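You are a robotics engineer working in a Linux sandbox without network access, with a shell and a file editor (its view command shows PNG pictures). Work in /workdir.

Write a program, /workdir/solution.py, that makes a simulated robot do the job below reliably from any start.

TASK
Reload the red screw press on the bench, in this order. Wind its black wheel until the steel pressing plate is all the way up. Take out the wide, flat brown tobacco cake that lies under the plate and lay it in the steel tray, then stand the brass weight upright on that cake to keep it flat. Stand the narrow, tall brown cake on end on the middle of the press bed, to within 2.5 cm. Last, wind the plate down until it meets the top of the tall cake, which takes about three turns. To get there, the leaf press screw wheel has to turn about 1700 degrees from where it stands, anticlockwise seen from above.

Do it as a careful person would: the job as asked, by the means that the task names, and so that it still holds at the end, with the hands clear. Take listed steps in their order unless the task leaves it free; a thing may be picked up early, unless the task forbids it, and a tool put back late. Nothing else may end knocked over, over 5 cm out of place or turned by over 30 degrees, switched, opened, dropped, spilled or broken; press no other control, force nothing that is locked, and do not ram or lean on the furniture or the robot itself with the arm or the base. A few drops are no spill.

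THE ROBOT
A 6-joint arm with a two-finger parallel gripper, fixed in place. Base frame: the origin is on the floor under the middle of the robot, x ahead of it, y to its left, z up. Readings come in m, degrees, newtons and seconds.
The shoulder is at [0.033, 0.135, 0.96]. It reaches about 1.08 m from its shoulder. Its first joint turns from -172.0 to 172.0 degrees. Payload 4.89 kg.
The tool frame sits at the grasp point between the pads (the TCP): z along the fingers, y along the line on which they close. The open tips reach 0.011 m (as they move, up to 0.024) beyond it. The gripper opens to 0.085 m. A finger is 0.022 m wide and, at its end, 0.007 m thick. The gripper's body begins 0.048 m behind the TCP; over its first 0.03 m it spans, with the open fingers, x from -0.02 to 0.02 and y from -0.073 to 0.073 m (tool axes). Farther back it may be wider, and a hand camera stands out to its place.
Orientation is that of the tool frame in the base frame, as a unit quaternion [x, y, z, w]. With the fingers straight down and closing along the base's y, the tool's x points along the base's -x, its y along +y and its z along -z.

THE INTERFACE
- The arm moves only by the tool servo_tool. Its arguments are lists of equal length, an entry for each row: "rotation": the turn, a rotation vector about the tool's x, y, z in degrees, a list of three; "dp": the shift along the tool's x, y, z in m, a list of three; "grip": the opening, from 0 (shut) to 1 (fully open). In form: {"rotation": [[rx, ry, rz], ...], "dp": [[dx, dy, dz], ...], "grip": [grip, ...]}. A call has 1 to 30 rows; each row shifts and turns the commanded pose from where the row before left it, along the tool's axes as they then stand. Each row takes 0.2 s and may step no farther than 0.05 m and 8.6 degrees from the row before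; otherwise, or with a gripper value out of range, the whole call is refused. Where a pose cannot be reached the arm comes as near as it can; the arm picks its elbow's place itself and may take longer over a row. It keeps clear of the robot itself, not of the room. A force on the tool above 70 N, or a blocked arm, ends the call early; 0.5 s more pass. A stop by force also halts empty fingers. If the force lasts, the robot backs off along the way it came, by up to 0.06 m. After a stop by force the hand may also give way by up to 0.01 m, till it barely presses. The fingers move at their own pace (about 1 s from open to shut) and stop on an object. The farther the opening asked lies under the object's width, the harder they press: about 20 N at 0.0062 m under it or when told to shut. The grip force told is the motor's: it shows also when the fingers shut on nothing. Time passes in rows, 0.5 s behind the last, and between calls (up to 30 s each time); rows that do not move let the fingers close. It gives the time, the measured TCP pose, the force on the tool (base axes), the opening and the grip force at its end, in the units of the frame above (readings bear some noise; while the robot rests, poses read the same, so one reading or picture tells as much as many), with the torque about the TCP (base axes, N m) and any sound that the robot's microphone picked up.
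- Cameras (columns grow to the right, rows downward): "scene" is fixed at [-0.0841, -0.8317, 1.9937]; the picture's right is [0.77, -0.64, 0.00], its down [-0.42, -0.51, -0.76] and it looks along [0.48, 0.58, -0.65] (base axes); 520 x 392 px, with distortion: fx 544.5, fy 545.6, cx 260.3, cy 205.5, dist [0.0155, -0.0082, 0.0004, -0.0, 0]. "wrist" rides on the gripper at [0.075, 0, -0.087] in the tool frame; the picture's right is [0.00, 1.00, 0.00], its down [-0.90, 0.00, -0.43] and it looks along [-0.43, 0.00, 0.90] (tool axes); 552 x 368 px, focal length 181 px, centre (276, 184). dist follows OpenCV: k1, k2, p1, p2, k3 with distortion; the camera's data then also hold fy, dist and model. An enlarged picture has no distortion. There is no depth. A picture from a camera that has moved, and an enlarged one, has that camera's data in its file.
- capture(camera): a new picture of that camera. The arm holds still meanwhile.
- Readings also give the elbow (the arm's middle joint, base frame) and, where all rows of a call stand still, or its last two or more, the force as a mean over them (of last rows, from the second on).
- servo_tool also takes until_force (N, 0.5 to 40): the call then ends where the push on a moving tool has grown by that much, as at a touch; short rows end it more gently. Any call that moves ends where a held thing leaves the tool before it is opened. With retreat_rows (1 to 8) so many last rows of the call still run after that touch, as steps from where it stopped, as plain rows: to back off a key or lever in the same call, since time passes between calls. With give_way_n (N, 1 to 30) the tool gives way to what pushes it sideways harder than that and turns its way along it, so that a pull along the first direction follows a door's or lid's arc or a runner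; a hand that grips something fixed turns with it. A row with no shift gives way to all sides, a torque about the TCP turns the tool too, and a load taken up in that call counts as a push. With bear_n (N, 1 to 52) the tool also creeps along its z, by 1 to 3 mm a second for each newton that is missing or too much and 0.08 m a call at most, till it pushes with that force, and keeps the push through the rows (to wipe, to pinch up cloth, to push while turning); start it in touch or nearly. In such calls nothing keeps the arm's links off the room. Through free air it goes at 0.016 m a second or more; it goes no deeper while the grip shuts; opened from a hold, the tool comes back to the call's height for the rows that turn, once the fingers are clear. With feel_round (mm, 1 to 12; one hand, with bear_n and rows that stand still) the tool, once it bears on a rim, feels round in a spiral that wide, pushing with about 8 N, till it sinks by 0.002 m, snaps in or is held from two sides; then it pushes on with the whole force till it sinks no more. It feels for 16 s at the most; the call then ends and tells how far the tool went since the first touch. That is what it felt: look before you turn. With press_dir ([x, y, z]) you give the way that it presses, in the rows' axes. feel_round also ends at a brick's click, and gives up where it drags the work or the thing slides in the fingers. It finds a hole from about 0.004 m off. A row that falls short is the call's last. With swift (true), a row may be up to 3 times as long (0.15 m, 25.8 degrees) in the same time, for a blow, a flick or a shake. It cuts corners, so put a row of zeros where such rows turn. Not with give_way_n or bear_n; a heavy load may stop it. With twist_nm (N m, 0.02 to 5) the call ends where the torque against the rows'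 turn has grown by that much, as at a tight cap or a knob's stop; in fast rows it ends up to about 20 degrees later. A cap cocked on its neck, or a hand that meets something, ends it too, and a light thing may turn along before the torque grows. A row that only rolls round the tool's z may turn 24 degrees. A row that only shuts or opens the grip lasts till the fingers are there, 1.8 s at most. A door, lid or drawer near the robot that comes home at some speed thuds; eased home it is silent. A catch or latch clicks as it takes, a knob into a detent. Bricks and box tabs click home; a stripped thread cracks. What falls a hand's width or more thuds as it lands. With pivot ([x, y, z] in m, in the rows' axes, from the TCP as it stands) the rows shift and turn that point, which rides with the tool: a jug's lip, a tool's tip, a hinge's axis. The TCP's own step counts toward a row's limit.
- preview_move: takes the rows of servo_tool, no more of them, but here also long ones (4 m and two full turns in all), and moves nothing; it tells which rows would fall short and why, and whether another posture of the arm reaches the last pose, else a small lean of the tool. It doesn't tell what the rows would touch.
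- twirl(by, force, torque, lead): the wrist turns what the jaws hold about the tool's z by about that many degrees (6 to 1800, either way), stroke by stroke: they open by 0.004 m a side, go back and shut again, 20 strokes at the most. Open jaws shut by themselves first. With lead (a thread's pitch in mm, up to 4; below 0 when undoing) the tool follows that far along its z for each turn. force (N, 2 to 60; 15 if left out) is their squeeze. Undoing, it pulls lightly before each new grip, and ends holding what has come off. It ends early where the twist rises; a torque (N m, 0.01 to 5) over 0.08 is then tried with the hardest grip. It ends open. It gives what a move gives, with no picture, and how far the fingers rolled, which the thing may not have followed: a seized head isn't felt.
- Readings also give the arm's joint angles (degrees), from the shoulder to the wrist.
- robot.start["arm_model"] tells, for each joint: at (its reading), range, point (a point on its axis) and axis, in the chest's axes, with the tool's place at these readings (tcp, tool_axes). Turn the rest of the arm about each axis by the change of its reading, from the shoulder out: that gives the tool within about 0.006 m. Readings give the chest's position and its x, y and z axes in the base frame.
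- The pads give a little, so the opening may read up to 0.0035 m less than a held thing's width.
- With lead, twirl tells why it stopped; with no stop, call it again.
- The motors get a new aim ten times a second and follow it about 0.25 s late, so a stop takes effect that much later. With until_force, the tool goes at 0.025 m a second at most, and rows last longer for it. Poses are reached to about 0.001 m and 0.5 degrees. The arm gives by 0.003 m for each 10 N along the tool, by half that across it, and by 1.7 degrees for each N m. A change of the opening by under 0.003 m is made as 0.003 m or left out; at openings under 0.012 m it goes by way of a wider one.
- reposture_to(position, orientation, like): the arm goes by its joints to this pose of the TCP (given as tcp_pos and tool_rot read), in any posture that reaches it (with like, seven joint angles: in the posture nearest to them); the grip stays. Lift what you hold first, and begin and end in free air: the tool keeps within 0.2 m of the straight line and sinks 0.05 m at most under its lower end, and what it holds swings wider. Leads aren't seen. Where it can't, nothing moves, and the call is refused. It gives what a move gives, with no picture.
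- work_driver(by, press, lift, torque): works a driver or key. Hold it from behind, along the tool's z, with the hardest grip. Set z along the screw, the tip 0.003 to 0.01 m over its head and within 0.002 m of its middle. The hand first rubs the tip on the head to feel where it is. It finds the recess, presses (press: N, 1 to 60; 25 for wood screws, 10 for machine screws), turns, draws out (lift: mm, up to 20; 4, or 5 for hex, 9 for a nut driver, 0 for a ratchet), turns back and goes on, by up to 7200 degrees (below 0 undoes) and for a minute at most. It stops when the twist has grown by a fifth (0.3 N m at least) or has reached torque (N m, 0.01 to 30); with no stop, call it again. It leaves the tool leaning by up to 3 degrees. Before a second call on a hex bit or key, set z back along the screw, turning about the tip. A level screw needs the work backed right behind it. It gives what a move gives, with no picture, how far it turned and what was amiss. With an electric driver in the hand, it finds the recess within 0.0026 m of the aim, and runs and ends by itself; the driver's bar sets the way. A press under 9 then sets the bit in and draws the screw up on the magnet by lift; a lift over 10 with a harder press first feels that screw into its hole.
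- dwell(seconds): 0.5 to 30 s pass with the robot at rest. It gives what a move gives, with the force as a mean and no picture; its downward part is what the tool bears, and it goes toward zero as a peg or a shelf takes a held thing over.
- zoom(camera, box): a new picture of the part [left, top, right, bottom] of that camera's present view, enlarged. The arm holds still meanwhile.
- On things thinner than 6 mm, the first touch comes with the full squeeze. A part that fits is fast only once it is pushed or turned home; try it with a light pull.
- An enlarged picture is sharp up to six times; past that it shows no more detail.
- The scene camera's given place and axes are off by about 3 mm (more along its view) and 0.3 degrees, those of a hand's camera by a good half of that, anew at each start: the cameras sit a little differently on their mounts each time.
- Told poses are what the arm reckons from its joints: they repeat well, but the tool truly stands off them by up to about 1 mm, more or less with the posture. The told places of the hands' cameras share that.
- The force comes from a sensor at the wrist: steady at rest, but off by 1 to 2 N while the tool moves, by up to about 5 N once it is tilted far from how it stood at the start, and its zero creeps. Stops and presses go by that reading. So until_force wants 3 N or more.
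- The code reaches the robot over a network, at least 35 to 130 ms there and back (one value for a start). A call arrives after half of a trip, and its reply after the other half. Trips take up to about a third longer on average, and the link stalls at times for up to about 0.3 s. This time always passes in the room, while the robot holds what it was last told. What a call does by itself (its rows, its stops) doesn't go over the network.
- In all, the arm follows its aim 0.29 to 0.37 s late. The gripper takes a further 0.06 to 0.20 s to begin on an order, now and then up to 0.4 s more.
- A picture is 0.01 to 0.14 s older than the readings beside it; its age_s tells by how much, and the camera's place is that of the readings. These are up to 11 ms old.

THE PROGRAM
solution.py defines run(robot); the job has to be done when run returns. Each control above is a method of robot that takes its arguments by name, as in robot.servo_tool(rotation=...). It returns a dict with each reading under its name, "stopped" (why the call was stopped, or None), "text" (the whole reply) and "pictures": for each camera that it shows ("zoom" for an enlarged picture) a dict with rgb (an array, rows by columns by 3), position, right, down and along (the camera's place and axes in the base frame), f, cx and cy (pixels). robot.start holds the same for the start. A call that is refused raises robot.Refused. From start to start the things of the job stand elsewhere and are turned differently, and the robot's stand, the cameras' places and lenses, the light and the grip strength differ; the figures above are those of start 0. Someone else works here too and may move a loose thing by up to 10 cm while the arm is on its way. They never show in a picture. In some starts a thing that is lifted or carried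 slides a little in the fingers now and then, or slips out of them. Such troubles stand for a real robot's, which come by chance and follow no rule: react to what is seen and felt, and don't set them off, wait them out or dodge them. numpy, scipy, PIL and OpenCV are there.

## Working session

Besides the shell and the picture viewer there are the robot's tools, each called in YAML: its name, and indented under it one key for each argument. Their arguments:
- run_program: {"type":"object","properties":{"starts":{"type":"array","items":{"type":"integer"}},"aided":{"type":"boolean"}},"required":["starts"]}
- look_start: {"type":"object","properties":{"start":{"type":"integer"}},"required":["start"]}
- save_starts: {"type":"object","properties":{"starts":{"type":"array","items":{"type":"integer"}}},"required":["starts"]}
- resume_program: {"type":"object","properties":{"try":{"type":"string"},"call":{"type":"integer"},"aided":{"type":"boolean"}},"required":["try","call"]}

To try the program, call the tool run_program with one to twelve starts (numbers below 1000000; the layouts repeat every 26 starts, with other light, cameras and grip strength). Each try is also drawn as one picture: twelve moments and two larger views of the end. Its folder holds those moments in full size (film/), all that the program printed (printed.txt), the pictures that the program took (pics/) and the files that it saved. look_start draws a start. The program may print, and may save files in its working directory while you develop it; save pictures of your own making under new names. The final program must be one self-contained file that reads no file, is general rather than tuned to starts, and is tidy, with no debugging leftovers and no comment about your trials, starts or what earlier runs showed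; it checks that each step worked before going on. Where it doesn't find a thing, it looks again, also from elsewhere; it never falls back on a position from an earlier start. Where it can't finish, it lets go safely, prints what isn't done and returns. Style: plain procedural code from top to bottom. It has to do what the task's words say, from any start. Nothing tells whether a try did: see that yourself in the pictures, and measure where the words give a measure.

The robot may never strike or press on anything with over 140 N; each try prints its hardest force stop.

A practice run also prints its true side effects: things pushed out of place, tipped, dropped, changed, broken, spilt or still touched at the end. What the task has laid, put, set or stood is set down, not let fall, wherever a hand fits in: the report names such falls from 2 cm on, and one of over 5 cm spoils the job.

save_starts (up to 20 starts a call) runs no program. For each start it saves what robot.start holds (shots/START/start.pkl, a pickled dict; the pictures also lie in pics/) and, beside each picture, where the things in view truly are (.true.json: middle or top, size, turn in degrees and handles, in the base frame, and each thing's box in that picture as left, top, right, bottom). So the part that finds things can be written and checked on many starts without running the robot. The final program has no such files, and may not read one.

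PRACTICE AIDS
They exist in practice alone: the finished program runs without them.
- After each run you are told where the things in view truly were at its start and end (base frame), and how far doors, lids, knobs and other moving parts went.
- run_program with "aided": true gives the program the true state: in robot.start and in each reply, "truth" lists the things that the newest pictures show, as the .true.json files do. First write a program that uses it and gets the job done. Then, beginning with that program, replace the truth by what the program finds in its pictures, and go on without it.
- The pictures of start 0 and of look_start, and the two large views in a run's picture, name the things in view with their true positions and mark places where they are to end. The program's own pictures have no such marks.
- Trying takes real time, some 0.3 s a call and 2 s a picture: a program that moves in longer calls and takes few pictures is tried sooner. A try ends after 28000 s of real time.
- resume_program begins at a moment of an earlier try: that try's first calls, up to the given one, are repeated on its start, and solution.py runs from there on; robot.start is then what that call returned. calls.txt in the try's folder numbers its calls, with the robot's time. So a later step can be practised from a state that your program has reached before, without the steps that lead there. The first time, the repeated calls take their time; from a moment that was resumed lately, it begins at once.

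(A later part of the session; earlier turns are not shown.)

```bash
cd /workdir && sed -n 420,660p dev/p3_task.py; cat dev/p9_dev.py; cat dev/mkexp.py dev/build.sh dev/rep.sh dev/ed.py
```

```text
    set_gap(width + 0.012)
    move(*backed(grasp, 0.045))
    st = move(*grasp, step=0.005, until_force=6)
    log("approach", st, force(), (tool_pose()[0] - grasp[0]) * 1000)
    if np.linalg.norm(aimed_pose()[0] - grasp[0]) > 0.007 or not grip(thing, middle - axis * thing.height / 2, axis, width):
        move(*backed(grasp, 0.09))
        return
    if carry(route):
        set_down()
    let_go()
    p, R = aimed_pose()
    if R[2, 0] < 0:
        move(p, route[3][1])


def set_right(thing):
    """Looks closely whether a thing has tipped over, and if so stands it up again."""
    for _ in range(8):
        pose = inspect(thing)
        if pose is None or abs(pose[1][2]) > np.cos(np.radians(15)):
            S.mishaps[thing.name] = 0
            return
        turn_up(thing, *pose)
    raise GiveUp(f"the {thing.name} could not be stood up again")


def find(thing):
    """Where a thing stands now: seen from where the hand is, or else from one viewpoint after another."""
    for _ in range(2):
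        if S.mishaps[thing.name] >= 2:
            set_right(thing)
        close = thing.name in S.foot and np.linalg.norm(S.foot[thing.name] - aimed_pose()[0]) < 0.23
        if close and look_at(thing, 0.11) or any(thing in survey(viewpoint) for viewpoint in VIEWPOINTS):
            return S.foot[thing.name]
        S.mishaps[thing.name] += 2
    raise GiveUp(f"the {thing.name} is not to be seen")


# ---------------------------------------------------------------- the loose things' steps

def tray_spot():
    """The place for the flat cake: on the tray's middle line, toward its nearer end."""
    return np.r_[S.tray[:2], TRAY_FLOOR_Z] - 0.02 * level(S.tray[2])


def on_bed(foot):
    return abs(foot[2] - BED_Z) < 0.001


def unload_flat_cake():
    def tray_spot_anew():
        return tray_spot() if sight_tray(look(tray_spot(), 0.2)) else None

    for _ in range(14):
        foot = find(FLAT)
        if beyond_tray(foot) < 0.007 - FLAT.radius:
            return
        if not on_bed(foot) or foot[0] < DOORSTEP[0] + 0.012:
            transfer(FLAT, tray_spot(), tray_spot_anew)
        elif not shuttle(FLAT, DOORSTEP):
            drag_forward()
    raise GiveUp("the flat cake could not be brought into the tray")


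def cake_top():
    return S.foot[FLAT.name] + up(FLAT.height)


def place_weight():
    def cake_top_anew():
        return cake_top() if look_at(FLAT, 0.11) else None

    for _ in range(12):
        if np.linalg.norm(find(WEIGHT) - cake_top()) < 0.012:
            return
        transfer(WEIGHT, cake_top(), cake_top_anew)
    raise GiveUp("the weight could not be stood on the flat cake")


def load_tall_cake():
    for _ in range(14):
        foot = find(TALL)
        if np.linalg.norm(foot - up(BED_Z)) < 0.012:
            return
        if not on_bed(foot):
            transfer(TALL, DOORSTEP)
        elif not shuttle(TALL, up(BED_Z)):
            break
    raise GiveUp("the tall cake could not be stood on the middle of the bed")


# ---------------------------------------------------------------- winding

def find_handle():
    """The angle at which the handle stands."""
    for aside, height in ((0, 1.25), (20, 1.22), (-20, 1.28)):
        heading = facing(up(1)) + aside
        travel(up(height) - 0.2 * level(heading), tool_axes(heading, CRANK_DIP))
        angle = handle_bearing(look(up(1.14), 0.12))
        log_handle(angle)
        if angle is not None:
            return angle
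    raise GiveUp("the wheel's handle is not to be seen")


def crank(way, free_turn, most_turn):
    """Cranks the wheel (way 1: anticlockwise), slowly after `free_turn`. Tells whether it came to resist."""
    first = angle = find_handle()
    heading = facing(up(1))
    R = tool_axes(heading, CRANK_DIP)

    def spot(at):
        # The handle rolls to and fro along the pads as the wheel goes round, and the hand allows for that.
        roll = HANDLE_R * np.cos(np.radians(at - heading)) - 0.002
        return up(CRANK_Z) + WHEEL_R * level(at) + roll * level(heading)

    def turn(by, step, **options):
        nonlocal angle
        angles = np.linspace(angle, angle + way * by, int(np.ceil(by / step)) + 1)[1:]
        stopped = follow([(spot(a), R) for a in angles], **options)
        passed = angle + way * np.arange(by, -10, -0.25)
        angle = min(passed, key=lambda a: np.linalg.norm(spot(a) - aimed_pose()[0]))
        F = force() - unloaded
        log("turn %.1f wheel %s Ft %.1f Fr %.1f" % (way * (angle - first), wheel_now(), -way * F @ level(angle + 90), F @ level(angle)), bool(stopped), S.now["finger_gap"], S.now["grip_force"])
        return stopped

    move(spot(angle) - 0.06 * R[:, 2], R)
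    settle()
    unloaded = force()
    if not move(spot(angle), step=0.012, until_force=10):
        set_gap(0)
    blocked = False
    for _ in range(70):
        turned = way * (angle - first)
        if blocked or turned >= most_turn or abs(S.now["finger_gap"] - 2 * HANDLE_R) > 0.006:
            break
        if turned < free_turn - 1:
            if turn(min(300, 80 + turned, free_turn - turned), 12):
                free_turn = 0
        elif turn(45, 3, until_force=14):
            for _ in range(4):
                turn(1.5, 1.5)
                blocked = -way * (force() - unloaded) @ level(angle + 90) > 12
                if blocked:
                    break
    set_gap(0.05)
    p = aimed_pose()[0]
    move(p - (0.15 + p @ level(heading)) * level(heading) + up(0.02))
    settle()
    log("released", wheel_now())
    return blocked


def wind_plate(target):
    """Winds the plate to the height at which it meets resistance, and checks by sight that it is there."""
    height = measure_plate()
    way = 1 if target > height - 0.004 and target >= PLATE_UP_Z else -1
    for _ in range(3):
        turn = way * (target - height) / PITCH * 360
        blocked = crank(way, turn - 130, turn + 200)
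        S.plate_z = target
        height = measure_plate()
        if blocked and abs(height - target) < 0.004:
            S.plate_z = target
            return
        if blocked or way * (height - target) > 0.004:
            break
    raise GiveUp(f"the plate stands {abs(height - target) * 1000:.0f} mm from where it should stop")


# ---------------------------------------------------------------- the job

def raise_plate():
    find_press()
    find_tray()
    wind_plate(PLATE_UP_Z)


def lower_plate():
    for _ in range(3):
        look_from(FRONT)
        if look_at(TALL, 0.02) and np.linalg.norm(S.foot[TALL.name] - up(BED_Z)) < 0.018:
            return wind_plate(BED_Z + TALL.height)
        load_tall_cake()
    raise GiveUp("the tall cake is not under the plate")


def check_tray():
    """Looks at the tray once more and, if need be, puts cake and weight right."""
    cake = S.foot[FLAT.name]
    look_from((cake - 0.14 * level(facing(cake)) + up(0.13), 45))
    unload_flat_cake()
    place_weight()


def release():
    """Sets down whatever is in the hand, or else just opens it."""
    if S.held is None:
        set_gap(FULL_GAP)
    else:
        set_down()
        let_go()


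def begin(robot):
    S.robot, S.now, S.origin, S.axes = robot, robot.start, np.zeros(3), np.eye(3)
    S.grip, S.held, S.tray, S.foot, S.bench_yellow = 1.0, None, None, {}, None
    S.mishaps = {thing.name: 0 for thing in THINGS}
    S.plate_z = PLATE_UP_Z - PITCH * TURN_UP / 360
    S.arm = measure_arm(robot.start)
    p, R = tool_pose()
    note_aim(p, R)
    wrist = robot.start["pictures"]["wrist"]
    S.camera = SimpleNamespace(place=(wrist["position"] - p) @ R, f=wrist["f"], frame=np.array(wrist["rgb"].shape[1::-1]),
                               axes=R.T @ np.column_stack([wrist["right"], wrist["down"], wrist["along"]]))


def run(robot):
    begin(robot)
    steps = [("wind the plate up", raise_plate), ("lay the flat cake in the tray", unload_flat_cake),
             ("stand the weight on it", place_weight), ("stand the tall cake on the bed", load_tall_cake),
             ("wind the plate down", lower_plate), ("check the tray", check_tray)]
    for k, (_, step) in enumerate(steps):
        try:
            log("STEP", _)
            step()
        except (GiveUp, robot.Refused) as reason:
            print(f"Stopped: {reason}. Not done: {', '.join(name for name, _ in steps[k:])}.")
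            try:
                release()
            except robot.Refused as refusal:
                print(f"The hand could not let go: {refusal}")
            return
    print("The press is reloaded.")


# ================= development harness =================
import pickle, time, copy
np.set_printoptions(precision=4, suppress=True, linewidth=200)
D = SimpleNamespace(truth={}, shots=[], label="", rel=None)
def log(*a):
    print("[%.1f]" % S.now.get("time_s", 0), *a)
def true_foot(name):
    t = D.truth.get(name)
    if t is None: return None
    p = to_local(t["centre"]); p[2] = t["foot_top_z"][0]; return p
def log_sight(thing, best):
    t = true_foot(thing.name)
    if best[1] is None: log("  miss", thing.name, "" if t is None else t.round(3))
    else: log("  seen", thing.name, best[1].round(3), np.round(best[2:], 2), "" if t is None else "err %s%s" % (((best[1] - t) * 1000).round(1), " BAD" * bool(np.linalg.norm(best[1] - t) > 0.009)))
def log_tipped(thing, middle, axis, shares, fits):
    t = D.truth.get(thing.name)
    log("  tipped", thing.name, middle.round(3), "tilt %.0f az %.0f" % (np.degrees(np.arccos(axis[2])), bearing(axis)), np.round(shares, 2), [(float(a), b) for a, b in fits], "" if t is None else "true tilt %d err %s" % (t["tilt"], ((middle - to_local(t["centre"])) * 1000).round(1)))
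def wheel_now(): return D.truth.get("leaf press screw wheel", {}).get("now")
def log_plate(h): log("  plate", h, "" if wheel_now() is None or h is None else "err %.1f" % (1000 * (h - PLATE_UP_Z + wheel_now() / 360 * PITCH)))
def log_handle(a): log("  handle", a, "" if wheel_now() is None or a is None else "err %.1f" % wrap(a - 1710 + wheel_now()))
def log_tray(pose, vis, share, seen): log("  tray", pose.round(3), "%.2f %.2f" % (vis, share), seen)
def absorb(r):
    for t in r.get("truth", []) or []:
        n = t["name"]
        if "cake" in n: n = "flat cake" if max(t["size"]) > 0.05 else "tall cake"
        elif "weight" in n: n = "weight"
        elif "tray" in n: n = "tray" if "centre" in t else "traytop"
        old = D.truth.get(n); D.truth[n] = t
        if n in ("flat cake", "tall cake", "weight", "traytop", "tray") and old is not None:
            k = "centre" if "centre" in t else "top"
            if getattr(S, "held", None) is not None and S.held.name == n and "tcp_pos" in r:
                Rt = Rotation.from_quat(r["tool_rot"]).as_matrix(); rel = (np.array(t[k]) - r["tcp_pos"]) @ Rt
                if D.rel is None or np.linalg.norm(rel - D.rel[0]) > 0.002 or abs(t["tilt"] - D.rel[1]) > 2:
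                    print("      inhand", n, rel * 1000, "tilt", t["tilt"], "at", to_local(t[k]), "gap", r["finger_gap"], "t", r["time_s"]); D.rel = rel, t["tilt"]
            elif np.linalg.norm(np.subtract(old[k], t[k])) > 0.0025 or abs(old.get("tilt", 0) - t.get("tilt", 0)) > 3:
                print("      truth", n, to_local(old[k]), "->", to_local(t[k]), "tilt", t.get("tilt"), "yaw", t.get("yaw"), "tcp", to_local(r["tcp_pos"]) if "tcp_pos" in r else None)
    for c, p in r.get("pictures", {}).items():
        q = dict(p); q["rgb"] = cv2.imencode(".png", p["rgb"])[1]
        D.shots.append(dict(label="%.1f" % r.get("time_s", 0), state={k: copy.deepcopy(v) for k, v in vars(S).items() if k not in ("robot", "now")}, tool=(r.get("tcp_pos"), r.get("tool_rot")), call=getattr(getattr(D, "proxy", None), "n", 0), cam=c, pic=q, truth=dict(D.truth), frame=(S.origin.copy(), S.axes.copy()), gap=S.now.get("finger_gap") if hasattr(S, "now") else None))
class Proxy:
    def __init__(self, robot): self.r = robot; self.start = robot.start; self.Refused = robot.Refused; self.n = 0
    def __getattr__(self, name):
        def call(**kw):
            if self.n > 700 or S.now.get("time_s", 0) > 1200: raise SystemExit("watchdog")
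            if getattr(S, "held", None) is None: D.rel = None
            r = getattr(self.r, name)(**kw); self.n += 1
            if r.get("stopped") and "changed by as much" not in r["stopped"]: print("   call", self.n, name, "STOP", r["stopped"], r.get("contact_force"))
            for l in r["text"].split("\n"):
                if "sound" in l or "heard" in l: print("   call", self.n, l)
            absorb(r); return r
        return call
real_run = run
def run(robot):
    P = Proxy(robot); D.proxy = P
    import builtins
    out = open("log.txt", "w")
    def to_file(*a):
        builtins.print(*a, file=out, flush=True); s = " ".join(map(str, a))
        if any(k in s for k in ("Stopped", "reloaded", "could not")): builtins.print(s, "t", S.now.get("time_s"), "calls", P.n)
    globals()["print"] = to_file
    S.origin, S.axes, S.now = np.zeros(3), np.eye(3), robot.start
    absorb(robot.start)
    try: real_run(P)
    finally: pickle.dump(D.shots, open("shots.pkl", "wb"))
"""python3 dev/mkexp.py RUN CALL EXPERIMENT.py: builds a solution.py for resume_program; the experiment defines run()."""
import sys,pickle,base64
run,call,exp=sys.argv[1],int(sys.argv[2]),sys.argv[3]
src=''.join(open('/workdir/dev/'+f).read() for f in ['p0_head.py','p1_motion.py','p2_vision.py','p3_task.py'])
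shots=pickle.load(open(f'/workdir/runs/{run}/shots.pkl','rb'))
later=[s for s in shots if s['call']>=call and 'state' in s and 'arm' in s['state']]
s=later[0] if later else shots[-1]
print('state from call',s['call'],'t',s['label'],'held',s['state'].get('held'),s['state'].get('foot'))
blob=base64.b64encode(pickle.dumps(s['state'])).decode()
src+=f'''
def resume(robot):
    import pickle, base64
    vars(S).update(pickle.loads(base64.b64decode("{blob}")))
    S.robot, S.now = robot, robot.start
    if not hasattr(S, "mishaps"): S.mishaps = {{thing.name: 0 for thing in THINGS}}
    if S.held is not None: S.held = [t for t in THINGS if t.name == S.held.name][0]
    S.grip = min(1.0, robot.start["finger_gap"] / FULL_GAP) if robot.start["grip_force"] < 5 else 0.0
    note_aim(*tool_pose())
'''+open(exp).read()+open('/workdir/dev/p9_dev.py').read()
open('/workdir/solution.py','w').write(src)
cd /workdir; cat dev/p0_head.py dev/p1_motion.py dev/p2_vision.py dev/p3_task.py dev/p9_dev.py > solution.py; python3 -m pyflakes solution.py 2>/dev/null || python3 -m py_compile solution.py
cd /workdir; grep -E "truth|BAD|STOP|inhand|heard|sound|travel|carry |drag|Stopped|reloaded|refused|lower 0.0[01][2-9]|erect|tipped|approach" runs/$1_start*/log.txt | grep -vE "inhand (flat|tall) cake \[ *-?[0-7]\..*tilt 0|inhand weight \[ *[1-4]\..*tilt 0" | cut -c10-230 | sed 's/log.txt: */ /; s/; the commanded pose is now the measured one//'
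def sub(f,a,b):
    f='/workdir/dev/'+f;s=open(f).read(); assert s.count(a)==1,(f,a,s.count(a)); open(f,'w').write(s.replace(a,b))
def block(f,first,nxt,new):
    f='/workdir/dev/'+f;s=open(f).read();a=s.index(first);b=s.index(nxt,a+1);open(f,'w').write(s[:a]+new+s[b:])
```

```bash
cd /workdir && cat dev/p2_vision.py
```

```text
# ---------------------------------------------------------------- pictures

def view_of(picture):
    """A picture as maps of colour that shadows hardly change, with a mask of what is hidden in it."""
    r, g, b = np.log(cv2.GaussianBlur(picture["rgb"].astype(np.float32), (0, 0), 1.0) + 4).transpose(2, 0, 1)
    red = r + b - 2 * g
    neutral = np.abs(red) < 0.2
    if neutral.any():
        red -= np.median(red[neutral])
    return SimpleNamespace(picture=picture, red=red, yellow=g - b, steel=b - r, hidden=np.zeros_like(red))


def project(view, points):
    """The pixels at which points appear, and how many pixels a metre spans there."""
    picture = view.picture
    axes = np.column_stack([picture["right"], picture["down"], picture["along"]])
    seen = (np.asarray(points) @ S.axes.T + S.origin - picture["position"]) @ axes
    scale = picture["f"] / np.maximum(seen[..., 2], 0.005)
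    return seen[..., :2] * scale[..., None] + [picture["cx"] - 0.5, picture["cy"] - 0.5], scale


def sample(image, pixels, outside=0.0):
    columns, rows = np.moveaxis(pixels, -1, 0)
    return map_coordinates(image, [rows, columns], order=1, cval=outside)


def silhouette(view, points):
    """The corners, in order, of the convex shape that points make in the picture."""
    return cv2.convexHull(project(view, points)[0].astype(np.float32))[:, 0]


def masked(view, parts):
    """The view with all that these convex parts cover hidden as well."""
    hidden = view.hidden.copy()
    for points in parts:
        corners = np.clip(silhouette(view, points), -20000, 20000)
        cv2.fillConvexPoly(hidden, np.round(corners).astype(np.int32), 1.0)
    return SimpleNamespace(**{**vars(view), "hidden": hidden})


def box_points(box, bevel=0.0):
    """The corners of a box with bevelled edges."""
    middle, half = np.add(*box) / 2, np.subtract(box[1], box[0]) / 2
    signs = np.array([(x, y, z) for x in (-1, 1) for y in (-1, 1) for z in (-1, 1)])
    return np.vstack([middle + signs * (half - bevel * (1 - axis)) for axis in np.eye(3)])


def placed(points, pose):
    """Points of something that stands at pose (x, y, yaw)."""
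    return points @ turn_z(pose[2]).T + [pose[0], pose[1], 0]


def hand_parts(p, R, gap):
    """The palm, fingers and links as the hand's camera sees them."""
    half, tip = gap / 2, tip_reach(gap)
    finger = box_points(((-0.013, half - 0.002, tip - 0.04), (0.013, half + 0.011, tip + 0.002)))
    link = np.vstack([box_points(((-0.016, half - 0.002, tip - 0.05), (0.016, half + 0.028, tip - 0.043))),
                      box_points(((-0.02, 0.006, -0.07), (0.02, 0.068, -0.062)))])
    parts = [part * [1, side, 1] for part in (finger, link) for side in (-1, 1)]
    return [p + part @ R.T for part in parts + [box_points(((-0.03, -0.04, -0.075), (0.024, 0.04, -0.053)))]]


def press_parts(margin):
    """The plate, the gauge and the columns, a margin larger than they are."""
    boxes = [(np.subtract(low, margin), np.add(high, margin)) for low, high in (plate_box(S.plate_z), GAUGE)]
    column = post_points(COLUMN_R + margin, (BED_Z, BEAM[0][2]), 8)
    return [box_points(box) for box in boxes] + [column + [0, y, 0] for y in (-COLUMN_Y, COLUMN_Y)]


def look(around=None, size=0.1):
    """A view from the hand's camera, if asked enlarged to `size` round a point. Hand and load are masked in it."""
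    p, R = tool_pose()
    camera = S.camera
    middle = half = camera.frame / 2
    if around is not None:
        seen = ((around - p) @ R - camera.place) @ camera.axes
        depth = max(seen[2], 0.02)
        half = half * np.clip(camera.f * size / depth / half[1], 1 / 6, 1)
        middle = np.clip(middle + camera.f * seen[:2] / depth, half, camera.frame - half)
    box = [int(v) for v in (*(middle - half), *(middle + half))]
    parts = hand_parts(p, R, S.now["finger_gap"])
    if S.held is not None:
        parts.append(p + (1.18 * S.load - 0.18 * S.load.mean(axis=0)) @ R.T)
    return masked(view_of(S.robot.zoom(camera="wrist", box=box)["pictures"]["zoom"]), parts)


def edge_steps(view, image, parts, band):
    """How much `image` falls from `band` inside to `band` outside the outline of these convex parts.

    Gives the steps where the outline is in sight, and how much of it that is.
    """
    shapes = [silhouette(view, points) for points in parts]
    reach = max(band * project(view, parts[0][0])[1], min(700 * band, 2.5))
    spots, normals = [], []
    for corners in shapes:
        sides = np.roll(corners, -1, axis=0) - corners
        lengths = np.linalg.norm(sides, axis=1) + 1e-6
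        ends = np.cumsum(lengths)
        along = (np.arange(64) + 0.5) / 64 * ends[-1]
        k = np.searchsorted(ends, along)
        spot = corners[k] + sides[k] * (1 - (ends[k] - along) / lengths[k])[:, None]
        free = np.ones(len(spot), bool)
        for other in shapes:
            if other is not corners:
                side, to = np.roll(other, -1, axis=0) - other, spot[:, None] - other
                free &= np.any(side[:, 0] * to[..., 1] < side[:, 1] * to[..., 0], axis=1)
        spots.append(spot[free])
        normals.append((sides[k, ::-1] * [1, -1] / lengths[k, None])[free])
    pixels = np.vstack(spots) + np.multiply.outer(reach * np.array([-1, -0.5, 0.5, 1]), np.vstack(normals))
    in_sight = sample(view.hidden, pixels, 1.0).max(axis=0) < 0.1
    return (np.array([0.5, 0.5, -0.5, -0.5]) @ sample(image, pixels))[in_sight], in_sight.mean()


def outline_score(view, image, parts, band, full):
    """From 0 to 1: how much of the outline shows a step of the size `full`."""
    steps, in_sight = edge_steps(view, image, parts, band)
    return np.tanh(steps / full).mean() * min(1, in_sight / 0.3) if in_sight else 0.0


def refine(score, guess, units, bands):
    """Adjusts `guess` to the best score, band after band. `units` are the changes that shift an outline by 1 m."""
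    for band in bands:
        simplex = np.vstack([guess, guess + np.diag(units) * band])
        guess = minimize(lambda x: -score(x, band), guess, method="Nelder-Mead",
                         options=dict(initial_simplex=simplex, maxfev=20 * len(guess), xatol=2e-4, fatol=1e-3)).x
    return guess


def fit_outline(view, image, parts_at, guess, units, full, bands):
    """Adjusts `guess` until the outline lies on the picture's edges."""
    return refine(lambda x, band: outline_score(view, image, parts_at(x), band, full), guess, units, bands)


def edge_share(view, image, parts, least):
    """The share of the outline in sight that shows a step of at least this size."""
    steps, in_sight = edge_steps(view, image, parts, 0.0025)
    return np.mean(steps > least) if in_sight > 0.12 else 0.0


# ---------------------------------------------------------------- seeing the press

def fit_press(view, guess, bands):
    """The press's pose (x, y, yaw) from the outline of its red base and beam, and the share of it that fits."""
    def parts_at(pose):
        return [placed(box_points(box, BEVEL), pose) for box in (BASE, BEAM)]

    pose = fit_outline(view, view.red, parts_at, np.array(guess, float), [1, 1, 400], 0.4, bands)
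    return pose, edge_share(view, view.red, parts_at(pose), 0.12)


def search_press(view):
    """Searches all the room in the arm's reach for the press. Returns its pose and the share that fits."""
    along = np.linspace(-0.135, 0.135, 9)
    red = [(x, y, z) for y in along for x, z in ((-0.09, 0.835), (-0.075, BED_Z), (-0.03, 1.04), (0, 1.066))]
    plain = [(x, y, z) for y in along for x, z in ((-0.115, BENCH_Z), (0.055, 1.09))]
    plain += [(x, y, z) for y in (-0.18, 0.18) for x, z in ((-0.07, 0.835), (0, 0.835), (0, 1.035), (0, 1.055))]
    plain += [(x, y, S.plate_z + PLATE_THICK) for x in (-0.04, 0) for y in (-0.07, -0.03, 0.03, 0.07)]
    points = np.array(red + plain)
    weights = np.r_[np.full(len(red), 1 / len(red)), np.full(len(plain), -1 / len(plain))]
    redness = cv2.GaussianBlur(np.clip(view.red, 0, 0.3), (0, 0), 1.5)
    root, found = to_local(S.arm.root), []
    for heading in np.arange(-120, 121, 1.2):
        places = root[:2] + np.outer(np.arange(0.45, 1.05, 0.015), level(heading)[:2])
        for yaw in heading + np.arange(-48, 49, 8):
            pixels = project(view, placed(points, (0, 0, yaw)) + np.c_[places, 0 * places[:, 0]][:, None])[0]
            scores = sample(redness, pixels) @ weights
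            found.append((scores.max(), *places[scores.argmax()], yaw))
    fits = [fit_press(view, pose[1:], (0.016, 0.008, 0.004)) for pose in sorted(found)[-5:]]
    return max(fits, key=lambda fit: fit[1])


def confirm_press(view):
    """Tells whether the press is seen where it is thought to be, and corrects that place."""
    pose, share = fit_press(masked(view, press_parts(0.006)), (0, 0, 0), (0.008, 0.004, 0.002))
    log("press", pose * [1000, 1000, 1], "%.2f" % share)
    if share > 0.6:
        shift_frame(*pose)
    return share > 0.6


def handle_bearing(view):
    """The angle at which the bright red handle stands on the wheel, or None."""
    def parts_at(place):
        return [np.r_[place, 0] + post_points(HANDLE_R - 0.0005, (HANDLE_FOOT_Z, HANDLE_TOP_Z))]

    bright = np.maximum(view.red, 0.55)
    guess = max(post_points(WHEEL_R, [0], 120)[:, :2], key=lambda p: outline_score(view, bright, parts_at(p), 0.008, 0.5))
    place = fit_outline(view, bright, parts_at, guess, [1, 1], 0.5, (0.006, 0.003))
    seen = edge_share(view, bright, parts_at(place), 0.1) > 0.6 and abs(np.linalg.norm(place) - WHEEL_R) < 0.012
    return bearing(place) if seen else None


def plate_height(view):
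    """The height of the plate's underside, from its edge against the red bed, or None."""
    heights = np.arange(BED_Z + 0.015, PLATE_UP_Z + 0.012, 0.0005)
    edge = np.array([[(-PLATE_X, y, z) for y in np.linspace(-0.085, 0.085, 18)] for z in heights])
    above, below = (sample(view.red, project(view, edge + up(by))[0]) for by in (0.001, -0.001))
    steps = (below - above).mean(axis=1)
    return heights[steps.argmax()] if steps.max() > 0.1 else None


# ---------------------------------------------------------------- seeing the tray and the loose things

def sight_tray(view):
    """Looks for the tray. Tells whether it was seen, and notes its pose (x, y, yaw)."""
    view = masked(view, press_parts(0.004))

    def parts_at(pose):
        return [placed(box_points(((-TRAY_X, -TRAY_Y, TRAY_RIM_Z - 0.002), (TRAY_X, TRAY_Y, TRAY_RIM_Z))), pose)]

    border = [(x, y) for x in (-1, -0.5, 0, 0.5, 1) for y in (-1, -0.5, 0, 0.5, 1) if max(abs(x), abs(y)) == 1]
    places = np.array([(x, y, TRAY_RIM_Z) for x in np.arange(-0.24, 0.16, 0.012) for y in np.arange(-0.4, 0.3, 0.012)
                       if abs(x) > 0.14 or abs(y) > 0.2])
    found = []
    for yaw in range(-90, 90, 10):
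        inner, outer = (project(view, places[:, None] + placed(
            np.c_[border, np.zeros(len(border))] * [TRAY_X + by, TRAY_Y + by, 0], (0, 0, yaw)))[0] for by in (-0.015, 0.015))
        in_sight = np.maximum(sample(view.hidden, inner, 1.0), sample(view.hidden, outer, 1.0)) < 0.1
        scores = (np.tanh((sample(view.steel, inner) - sample(view.steel, outer)) / 0.3) * in_sight).sum(axis=1)
        found.append((scores.max(), *places[scores.argmax(), :2], yaw))
    fits = [fit_outline(view, view.steel, parts_at, np.array(pose[1:]), [1, 1, 500], 0.4, (0.012, 0.006, 0.003))
            for pose in sorted(found)[-2:]]
    pose = max(fits, key=lambda fit: outline_score(view, view.steel, parts_at(fit), 0.003, 0.4))
    steps, in_sight = edge_steps(view, view.steel, parts_at(pose), 0.0035)
    seen = in_sight > 0.55 and np.mean(steps > 0.1) > 0.65
    log_tray(pose, in_sight, np.mean(steps > 0.1) if in_sight else 0, seen)
    if seen:
        S.tray = np.r_[pose[:2], (pose[2] + 90) % 180 - 90]
    return seen


def ground(thing, places):
    """The height of what a thing would stand on at these places (x, y)."""
    heights = np.where(np.all(np.abs(places) < BASE[1][:2], axis=-1), BED_Z, BENCH_Z)
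    if S.tray is not None:
        heights = np.where(beyond_tray(places) < 0, TRAY_FLOOR_Z, heights)
    cake = S.foot.get(FLAT.name)
    if thing is WEIGHT and cake is not None:
        heights = np.where(np.linalg.norm(places - cake[:2], axis=-1) < FLAT.radius, cake[2] + FLAT.height, heights)
    return heights


def thing_parts(thing, foot, axis=up(1)):
    """The convex parts of a thing, from the middle of its foot and the direction of its axis."""
    return [foot + post_points(radius, (low, high), 16) @ axes_along(axis).T for radius, low, high in thing.stack]


def in_the_way(view, thing):
    """What may hide a thing: parts of the press, the tray's walls toward the camera, and the weight."""
    parts = press_parts(0.002)
    if S.tray is not None:
        camera = (to_local(view.picture["position"]) - [*S.tray[:2], 0]) @ turn_z(S.tray[2])
        corners = box_points(((-TRAY_X, -TRAY_Y, BENCH_Z), (TRAY_X, TRAY_Y, TRAY_RIM_Z + 0.003)))
        for k, half in enumerate((TRAY_X, TRAY_Y)):
            if abs(camera[k]) > half:
                parts.append(placed(corners[corners[:, k] * camera[k] > 0], S.tray))
    if thing is not WEIGHT and WEIGHT.name in S.foot:
        parts += [S.foot[WEIGHT.name] + post_points(r + 0.003, (low, high + 0.003)) for r, low, high in WEIGHT.stack]
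    return parts


def other_cake(thing):
    """The cake that a cake could be taken for."""
    return [S.foot[other.name] + post_points(other.radius + 0.003, (0, other.height + 0.003)) for other in (FLAT, TALL)
            if thing is not WEIGHT and thing is not other and other.name in S.foot]


def colour_map(view, thing):
    """The map in which a thing stands out: cakes are yellower than the bench, and brass is the opposite of red."""
    return np.maximum(-view.red, 0.08) if thing is WEIGHT else np.maximum(view.yellow, S.bench_yellow - 0.15)


def likely_places(view, image, thing, near, within):
    """The few places at which the picture is most like the thing standing there."""
    places = np.stack(np.meshgrid(np.arange(-0.33, 0.2, 0.006), np.arange(-0.44, 0.33, 0.006)), -1).reshape(-1, 2)
    places = places[np.linalg.norm(places - near[:2], axis=1) < within]
    feet = np.c_[places, ground(thing, places)]
    beside_base = (feet[:, 0] < BASE[0][0] - 0.01) | (np.abs(feet[:, 1]) > BASE[1][1] + 0.01)
    feet = feet[beside_base | (feet[:, 2] >= BED_Z)]
    spokes = post_points(1, [0], 16)
    far_side = ((feet - to_local(view.picture["position"])) @ spokes.T > 0)[..., None]
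    rim = feet[:, None] + thing.radius * spokes + far_side * up(thing.stack[0][2])
    outward = 0.007 * spokes + (far_side - 0.5) * up(0.006)
    inner, outer = (project(view, rim + side * outward)[0] for side in (-1, 1))
    in_sight = np.maximum(sample(view.hidden, inner, 1.0), sample(view.hidden, outer, 1.0)) < 0.1
    steps = np.tanh((sample(image, inner) - sample(image, outer)) / 0.2)
    steps *= sample(view.yellow, inner) > S.bench_yellow + 0.1
    scores = (steps * in_sight).sum(axis=1) / (in_sight.sum(axis=1) + 3)
    best = []
    while len(best) < 4 and scores.max(initial=0) > 0.2:
        best.append(feet[scores.argmax()])
        scores[np.linalg.norm(feet - best[-1], axis=1) < 0.022] = 0
    return best


def plausible(view, thing, foot):
    """Tells whether what is seen at a place is of the thing's own stuff, and is not the flat cake instead."""
    cake = S.foot.get(FLAT.name)
    if thing is not FLAT and cake is not None and post_distance(foot[None] + up(0.01), cake, 0.04, FLAT.height)[0] < 0:
        return False
    pixels = project(view, foot + post_points(0.75 * thing.radius, np.linspace(0.1, 0.6, 3) * thing.height))[0]
    pixels = pixels[sample(view.hidden, pixels, 1.0) < 0.1]
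    if len(pixels) == 0:
        return False
    red, yellow = (np.median(sample(image, pixels)) for image in (view.red, view.yellow))
    S.dbg = red, yellow - S.bench_yellow
    return yellow > S.bench_yellow + 0.12 and (red < -0.28 if thing is WEIGHT else red > -0.38)


def sight(view, thing, near=up(0), within=1.0):
    """Looks for a thing within some distance of a place. Tells whether it was seen, and notes where it stands."""
    view = masked(view, in_the_way(view, thing))
    image, best = colour_map(view, thing), (0.0, None)
    for guess in likely_places(view, image, thing, near, within):
        def parts_at(place):
            return thing_parts(thing, np.r_[place, guess[2]])

        foot = np.r_[fit_outline(view, image, parts_at, guess[:2], [1, 1], 0.3, (0.005, 0.002)), guess[2]]
        steps, in_sight = edge_steps(view, image, parts_at(foot[:2]), 0.0035)
        expected = np.linalg.norm(foot - near) < 0.008
        if in_sight > (0.12 if expected else 0.3) and plausible(view, thing, foot):
            share = np.mean(steps > 0.06)
            if share > 0.75 and share + in_sight / 2 > best[0]:
                best = share + in_sight / 2, foot, share, in_sight, *S.dbg
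    log_sight(thing, best)
    if best[1] is not None:
        S.foot[thing.name] = best[1]
    return best[1] is not None


def patches(view, thing, near):
    """The places where something of the thing's size and colour is seen, the nearest first."""
    view = masked(view, in_the_way(view, thing) + other_cake(thing))
    places = likely_places(view, colour_map(view, thing), thing, near, 1.0)
    return sorted((foot for foot in places if plausible(view, thing, foot)), key=lambda foot: np.linalg.norm(foot - near))


def sight_tipped(views, thing, near):
    """The middle and the axis of a thing that lies any way round near a place, from several views; or None."""
    def foot_and_axis(x):
        """From the place of the body's middle and the thing's lean, if it rests on the ground."""
        axis = Rotation.from_rotvec([*x[2:], 0]).apply(up(1))
        foot = np.r_[x[:2], 0] - axis * thing.stack[0][2] / 2
        lowest = min(part[:, 2].min() for part in thing_parts(thing, foot, axis))
        return foot + up(ground(thing, x[:2]) + thing.stack[0][1] / 2 - lowest), axis

    def parts_at(x):
        return thing_parts(thing, *foot_and_axis(x))

    def score(x, band):
        return sum(outline_score(view, image, parts_at(x), band, 0.3) for view, image in zip(views, images))

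    views = [masked(view, in_the_way(view, thing) + other_cake(thing)) for view in views]
    images, units = [colour_map(view, thing) for view in views], [1, 1, 40, 40]
    leans = [(0, 0)] + [np.radians(tilt) * level(heading)[:2] for tilt in (45, 90) for heading in range(0, 360, 45)]
    fits = [refine(score, np.r_[near[:2], lean], units, (0.012, 0.006)) for lean in leans]
    fits = [refine(score, x, units, (0.004, 0.002, 0.0015)) for x in sorted(fits, key=lambda x: score(x, 0.004))[-5:]]
    best = max(fits, key=lambda x: score(x, 0.002))
    shares = [edge_share(view, image, parts_at(best), 0.06) for view, image in zip(views, images)]
    foot, axis = foot_and_axis(best)
    log_tipped(thing, foot + axis * thing.height / 2, axis, shares, [(round(score(x, 0.002), 2), round(np.degrees(np.linalg.norm(x[2:])))) for x in fits])
    return (foot + axis * thing.height / 2, axis) if len(views) > 1 and min(shares) > 0.7 else None
```

```bash
cd /workdir && cat runs/027_start75/log.txt | cut -c1-220 | sed -n 1,140p; sed -n 1,5p runs/027_start75/calls.txt; grep -nE " 1(5[0-9]|6[0-9])\.[0-9]" runs/027_start75/calls.txt | cut -c1-200 | head -40
```

```text
[0.0] STEP wind the plate up
[0.0] sightings [(array([  0.2686,  -0.7809, -91.1578]), np.float64(0.6953125)), (array([  0.7607,  -0.6954, -89.6097]), np.float64(0.3968253968253968))]
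[7.9] reposture refused 0.46 0
[13.2] lookout [-0.0036  0.0161  1.3721] 0.646551724137931
[13.2] press [ 0.9664 -0.454  -0.0206] 0.81
[18.1]   tray [-0.029 -0.271  0.236] 1.00 1.00 True
[18.1]   miss flat cake 
[18.1]   seen tall cake [-0.219  0.019  0.82 ] [ 1.    1.   -0.08  0.23] err [-0.3  2.6  0. ]
[18.1]   seen weight [-0.228 -0.132  0.82 ] [ 1.    1.   -0.48  0.48] err [0.8 1.2 0. ]
[22.1]   plate 0.8819999999999981 err 2.0
[22.1] press [ 0.5108 -1.6496  0.3382] 1.00
[24.9]   handle 9.911890453230237 err -0.1
[35.3] turn 80.0 wheel 1619.2 Ft 3.5 Fr -3.1 False 0.0175 24.1
[38.8] turn 240.0 wheel 1462.5 Ft 4.1 Fr -0.9 False 0.0175 24.0
[44.6] turn 540.0 wheel 1161.7 Ft 3.8 Fr -4.6 False 0.0175 23.8
[50.4] turn 840.0 wheel 859.7 Ft 3.2 Fr -5.9 False 0.0175 23.6
[56.2] turn 1140.0 wheel 559.6 Ft 4.4 Fr -2.0 False 0.0172 23.9
[62.0] turn 1440.0 wheel 260.0 Ft 4.3 Fr 1.3 False 0.0172 23.2
[64.0] turn 1510.0 wheel 189.2 Ft 4.3 Fr -1.6 False 0.0172 23.4
[67.8] turn 1555.0 wheel 144.3 Ft 4.0 Fr -6.9 False 0.0175 23.8
[71.6] turn 1600.0 wheel 101.4 Ft 3.4 Fr -6.3 False 0.0175 23.6
[75.3] turn 1645.0 wheel 57.6 Ft 4.2 Fr 1.6 False 0.0175 24.4
[79.1] turn 1690.0 wheel 12.5 Ft 3.5 Fr 1.1 False 0.0175 23.5
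[81.1] turn 1702.5 wheel 0.3 Ft -2.7 Fr -1.3 True 0.0175 24.2
[82.1] turn 1704.0 wheel -0.0 Ft 3.5 Fr -1.2 False 0.0175 23.7
[83.1] turn 1705.5 wheel -0.0 Ft 10.9 Fr -0.1 False 0.0175 23.7
[84.1] turn 1707.0 wheel -0.0 Ft 18.5 Fr -1.5 False 0.0175 23.5
[90.1] released -0.0
[94.5]   plate 0.9249999999999934 err 2.5
[94.5] press [-0.2848  0.1961 -0.2157] 1.00
[94.5] STEP lay the flat cake in the tray
[97.5]   tray [-0.028 -0.269 -0.003] 1.00 1.00 True
[97.5]   seen flat cake [0.001 0.001 0.85 ] [ 1.    0.61 -0.09  0.23] err [-0.   3.7  0. ]
[97.5]   seen tall cake [-0.219  0.021  0.82 ] [ 1.    1.   -0.07  0.22] err [-0.5  2.7  0. ]
[97.5]   seen weight [-0.228 -0.13   0.82 ] [ 1.    1.   -0.48  0.48] err [1.1 1.1 0. ]
[97.5] plan flat cake [0.0012 0.0008 0.85  ] heading 0 dip 18 rise 0.000 room 0.0087
[101.2]   seen flat cake [-0.001 -0.     0.85 ] [ 1.    0.44 -0.14  0.37] err [-2.2  2.4  0. ]
[102.8]   seen flat cake [-0.002 -0.001  0.85 ] [ 1.    0.34 -0.14  0.43] err [-2.8  1.8  0. ]
[108.3] gap 0.0593 23.5 [ 0.   0.  -0.6]
      inhand flat cake [-9.3878  1.2793 17.2062] tilt 0 at [-0.0517  0.0005  0.862 ] gap 0.0585 t 110.2
[111.4] lower 0.0050 True [ 0.4022  0.3978 -0.2   ] 0.0585
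[118.5]   seen flat cake [-0.054  0.002  0.85 ] [ 1.    1.   -0.1   0.25] err [-2.3  1.2  0. ]
[118.5] plan flat cake [-0.054   0.0017  0.85  ] heading -3 dip 43 rise 0.000 room 0.0067
[122.7]   seen flat cake [-0.053  0.003  0.85 ] [ 1.    0.67 -0.11  0.24] err [-1.6  2.1  0. ]
[124.3]   seen flat cake [-0.054  0.002  0.85 ] [ 1.    0.62 -0.13  0.26] err [-1.9  1.3  0. ]
[129.8] gap 0.0589 23.9 [ 0.4005  0.0978 -0.6   ]
[129.8] carry_over [-0.14    0.0021  0.8944] [-0.1641 -0.236   0.8944] 0.0151
      inhand flat cake [-4.3946  1.1019 15.5166] tilt 0 at [-0.1561 -0.24    0.882 ] gap 0.0589 t 135.7
[135.7]   tray [-0.029 -0.27  -0.004] 0.80 1.00 True
[135.7] carry_over [-0.1641 -0.236   0.8944] [-0.14   -0.2683  0.8944] 0.0086
[142.7] lower 0.0100 False [ 0.3005  0.0983 -0.8   ] 0.0589
[145.7] lower -0.0004 True [ 0.4994 -0.1028 -0.3   ] 0.0589
[152.6]   seen flat cake [-0.047 -0.271  0.824] [ 1.    1.   -0.09  0.22] err [0.  2.3 0. ]
[152.6] STEP stand the weight on it
[152.6]   miss weight [-0.229 -0.132  0.82 ]
[155.4]   tray [-0.03  -0.269  0.335] 1.00 0.97 True
[155.4]   seen flat cake [-0.047 -0.27   0.824] [ 1.    1.   -0.09  0.23] err [-0.1  3.8  0. ]
[155.4]   seen tall cake [-0.219  0.021  0.82 ] [ 1.    1.   -0.08  0.23] err [-0.7  2.6  0. ]
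[155.4]   seen weight [-0.229 -0.13   0.82 ] [ 1.    1.   -0.48  0.47] err [0.8 1.3 0. ]
[155.4] plan weight [-0.2287 -0.1303  0.82  ] heading 9 dip 38 rise 0.000 room 0.0183
      truth weight [-0.2295 -0.1316  0.851 ] -> [-0.2577 -0.1664  0.851 ] tilt 0 yaw 6.0 tcp [-0.3055 -0.1433  0.9234]
      truth weight [-0.2577 -0.1664  0.851 ] -> [-0.2748 -0.1863  0.851 ] tilt 0 yaw 7.0 tcp [-0.3054 -0.1433  0.9235]
[160.8]   miss weight [-0.275 -0.186  0.82 ]
[161.9]   seen weight [-0.275 -0.185  0.82 ] [ 1.    0.68 -0.48  0.46] err [-0.2  0.8  0. ]
[161.9] plan weight [-0.275  -0.1855  0.82  ] heading 4 dip 38 rise 0.000 room 0.0183
[165.6]   seen weight [-0.275 -0.186  0.82 ] [ 1.    0.97 -0.49  0.47] err [-0.3  0.7  0. ]
      truth weight [-0.2748 -0.1863  0.851 ] -> [-0.2677 -0.1813  0.851 ] tilt 0 yaw 11.0 tcp [-0.2842 -0.1491  0.8864]
[167.4]   seen weight [-0.268 -0.18   0.82 ] [ 1.    0.74 -0.48  0.47] err [-0.4  1.2  0. ]
[181.4]   tipped weight [-0.268 -0.18   0.855] tilt 19 az -173 [1. 1. 1.] [(2.25, 18), (2.25, 18), (2.26, 19), (2.26, 19), (2.26, 19)] true tilt 0 err [-0.2  1.8  4.5]
[181.4] options righting_grasps 33
[181.4] erect righting_grasps z [ 0.9455  0.1217 -0.3019] y [ 0.1276 -0.9918  0.    ] 0.042 to [-0.2496 -0.1807  0.8582] [ 0.7963  0.0604 -0.6018]
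[221.0] approach stopped in row 10: the force on the tool changed by as much as was asked; the commanded pose now lies on the row's line, as far along as the tool got [0.7005 0.0961 0.4   ] [14.0978  0.6963 -7.603 ]
[223.1] gap 0.0425 23.7 [-0.6934  1.2038  2.7   ]
      inhand weight [ 3.2636  1.5061 -9.7786] tilt 18 at [-0.2378 -0.1855  0.856 ] gap 0.0417 t 226.5
[227.6] lower -0.0013 True [-0.2011 -0.1989 -4.    ] 0.0417
      truth weight [-0.2378 -0.1845  0.855 ] -> [-0.2508 -0.1854  0.851 ] tilt 0 yaw 11.0 tcp [-0.2341 -0.1856  0.8459]
[251.1]   tipped weight [-0.25  -0.183  0.851] tilt 1 az -9 [1. 1. 1.] [(2.18, 1), (2.18, 1), (2.18, 1), (2.18, 1), (2.18, 1)] true tilt 0 err [ 0.9  2.  -0.1]
[251.1]   seen weight [-0.25  -0.183  0.82 ] [ 1.    1.   -0.53  0.55] err [1.2 2.  0. ]
[251.1] plan weight [-0.2495 -0.1834  0.82  ] heading 4 dip 38 rise 0.000 room 0.0183
[278.6]   seen weight [-0.25  -0.183  0.82 ] [ 1.    1.   -0.5   0.53] err [0.4 2.  0. ]
[279.9]   seen weight [-0.25  -0.183  0.82 ] [ 1.    1.   -0.5   0.54] err [0.5 2.  0. ]
[283.3] gap 0.0 18.7 [-0.0994  0.1006 -0.9   ]
[286.7]   seen weight [-0.249 -0.183  0.82 ] [ 1.    1.   -0.51  0.54] err [1.4 2.6 0. ]
[286.7] plan weight [-0.2493 -0.1829  0.82  ] heading 4 dip 38 rise 0.000 room 0.0183
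[290.7]   seen weight [-0.25  -0.183  0.82 ] [ 1.    1.   -0.52  0.56] err [0.9 2.3 0. ]
[292.0]   seen weight [-0.25  -0.183  0.82 ] [ 1.    1.   -0.51  0.56] err [1.  2.4 0. ]
[295.5] gap 0.0 17.2 [-0.2005 -0.0989 -0.9   ]
[314.0]   tipped weight [-0.25  -0.184  0.851] tilt 1 az -12 [1.   1.   0.99] [(2.19, 1), (2.19, 1), (2.19, 1), (2.19, 1), (2.19, 1)] true tilt 0 err [ 0.8  1.8 -0.2]
[314.0]   seen weight [-0.25  -0.184  0.82 ] [ 1.    1.   -0.51  0.54] err [1.1 1.8 0. ]
[314.0] plan weight [-0.2497 -0.1836  0.82  ] heading 4 dip 38 rise 0.000 room 0.0183
[339.5]   seen weight [-0.25  -0.184  0.82 ] [ 1.    1.   -0.51  0.55] err [0.7 1.9 0. ]
[340.8]   seen weight [-0.25  -0.184  0.82 ] [ 1.    1.   -0.52  0.55] err [0.8 1.9 0. ]
[344.1] gap 0.0 13.6 [-0.2994  0.1017 -0.9   ]
[347.5]   seen weight [-0.249 -0.183  0.82 ] [ 1.    1.   -0.52  0.56] err [1.4 2.3 0. ]
[347.5] plan weight [-0.2493 -0.1832  0.82  ] heading 4 dip 38 rise 0.000 room 0.0183
[351.6]   seen weight [-0.25  -0.183  0.82 ] [ 1.    1.   -0.52  0.56] err [0.9 2.4 0. ]
[352.9]   seen weight [-0.25  -0.183  0.82 ] [ 1.    1.   -0.51  0.56] err [1.  2.4 0. ]
[356.4] gap 0.0 19.1 [-0.1994  0.1011 -1.    ]
[375.6]   tipped weight [-0.25  -0.184  0.851] tilt 1 az -10 [1. 1. 1.] [(2.17, 1), (2.17, 1), (2.16, 1), (2.17, 1), (2.17, 1)] true tilt 0 err [ 0.9  1.8 -0.1]
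[375.6]   seen weight [-0.25  -0.183  0.82 ] [ 1.    1.   -0.52  0.57] err [1. 2. 0.]
[375.6] plan weight [-0.2498 -0.1834  0.82  ] heading 4 dip 38 rise 0.000 room 0.0183
[404.1]   seen weight [-0.25  -0.183  0.82 ] [ 1.    1.   -0.5   0.55] err [0.8 2.2 0. ]
[405.6]   seen weight [-0.25  -0.184  0.82 ] [ 1.    1.   -0.5   0.54] err [0.9 1.9 0. ]
[408.8] gap 0.0 19.4 [-0.2994  0.1017 -1.1   ]
[412.0]   seen weight [-0.249 -0.183  0.82 ] [ 1.    1.   -0.53  0.57] err [1.4 2.1 0. ]
[412.0] plan weight [-0.2493 -0.1833  0.82  ] heading 4 dip 38 rise 0.000 room 0.0183
[416.2]   seen weight [-0.25  -0.183  0.82 ] [ 1.    1.   -0.52  0.57] err [1.2 2.4 0. ]
[417.6]   seen weight [-0.25  -0.183  0.82 ] [ 1.    1.   -0.5   0.55] err [1.1 2.1 0. ]
[421.2] gap 0.0 17.6 [-0.2978  0.4016 -0.7   ]
[440.3]   tipped weight [-0.25  -0.184  0.851] tilt 1 az -10 [1. 1. 1.] [(2.21, 1), (2.2, 1), (2.2, 1), (2.21, 1), (2.2, 1)] true tilt 0 err [ 0.9  1.9 -0.1]
[440.3]   seen weight [-0.249 -0.184  0.82 ] [ 1.    1.   -0.51  0.55] err [1.3 1.8 0. ]
[440.3] plan weight [-0.2495 -0.1836  0.82  ] heading 4 dip 38 rise 0.000 room 0.0183
[470.1]   seen weight [-0.25  -0.183  0.82 ] [ 1.    1.   -0.5   0.55] err [0.7 2.3 0. ]
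[471.4]   seen weight [-0.25  -0.183  0.82 ] [ 1.    1.   -0.5   0.53] err [0.8 2.1 0. ]
[474.9] gap 0.0 19.0 [-0.2     0.0011 -1.1   ]
[478.2]   seen weight [-0.249 -0.183  0.82 ] [ 1.    1.   -0.52  0.57] err [1.4 2.5 0. ]
[478.2] plan weight [-0.2494 -0.1829  0.82  ] heading 4 dip 38 rise 0.000 room 0.0183
[482.6]   seen weight [-0.25  -0.183  0.82 ] [ 1.    1.   -0.52  0.56] err [1.2 2.3 0. ]
[483.9]   seen weight [-0.25  -0.183  0.82 ] [ 1.    1.   -0.51  0.54] err [1.2 2.3 0. ]
[487.4] gap 0.0 18.2 [-0.1972  0.5011 -1.    ]
[507.4]   tipped weight [-0.25  -0.184  0.851] tilt 1 az -34 [1. 1. 1.] [(2.17, 1), (2.16, 1), (2.17, 1), (2.17, 1), (2.17, 1)] true tilt 0 err [ 0.9  1.9 -0.1]
[507.4]   seen weight [-0.25  -0.183  0.82 ] [ 1.    1.   -0.51  0.55] err [1.2 2.  0. ]
[507.4] plan weight [-0.2496 -0.1835  0.82  ] heading 4 dip 38 rise 0.000 room 0.0183
[535.3]   seen weight [-0.25  -0.183  0.82 ] [ 1.    1.   -0.5   0.54] err [0.9 2.  0. ]
[536.6]   seen weight [-0.25  -0.183  0.82 ] [ 1.    1.   -0.51  0.55] err [0.6 2.1 0. ]
[539.9] gap 0.0 19.3 [-0.1978  0.4011 -1.3   ]
[543.1]   seen weight [-0.249 -0.183  0.82 ] [ 1.    1.   -0.5   0.53] err [1.3 2.  0. ]
[543.1] plan weight [-0.2494 -0.1834  0.82  ] heading 4 dip 38 rise 0.000 room 0.0183
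[547.2]   seen weight [-0.25  -0.183  0.82 ] [ 1.    1.   -0.52  0.58] err [1. 2. 0.]
[548.9]   seen weight [-0.25  -0.183  0.82 ] [ 1.    1.   -0.5   0.53] err [0.4 2.1 0. ]
[552.4] gap 0.0 13.3 [ 0.0011  0.2    -0.7   ]
Stopped: the weight could not be stood on the flat cake. Not done: stand the weight on it, stand the tall cake on the bed, wind the plate down, check the tray.
1 7.9 s servo_tool
2 11.9 s reposture_to
3 13.2 s servo_tool
4 13.4 s zoom
5 15.5 s zoom
70:70 150.7 s servo_tool
71:71 151.7 s servo_tool
72:72 152.6 s servo_tool
73:73 152.7 s zoom
74:74 152.9 s zoom
75:75 155.4 s servo_tool
76:76 155.6 s zoom
77:77 158.8 s servo_tool
78:78 159.8 s servo_tool
79:79 160.8 s servo_tool
80:80 160.9 s zoom
81:81 161.9 s servo_tool
82:82 162.0 s zoom
83:83 163.7 s servo_tool
84:84 164.7 s servo_tool
85:85 165.6 s servo_tool
86:86 165.8 s zoom
87:87 167.4 s servo_tool
88:88 167.5 s zoom
89:89 168.8 s servo_tool
```

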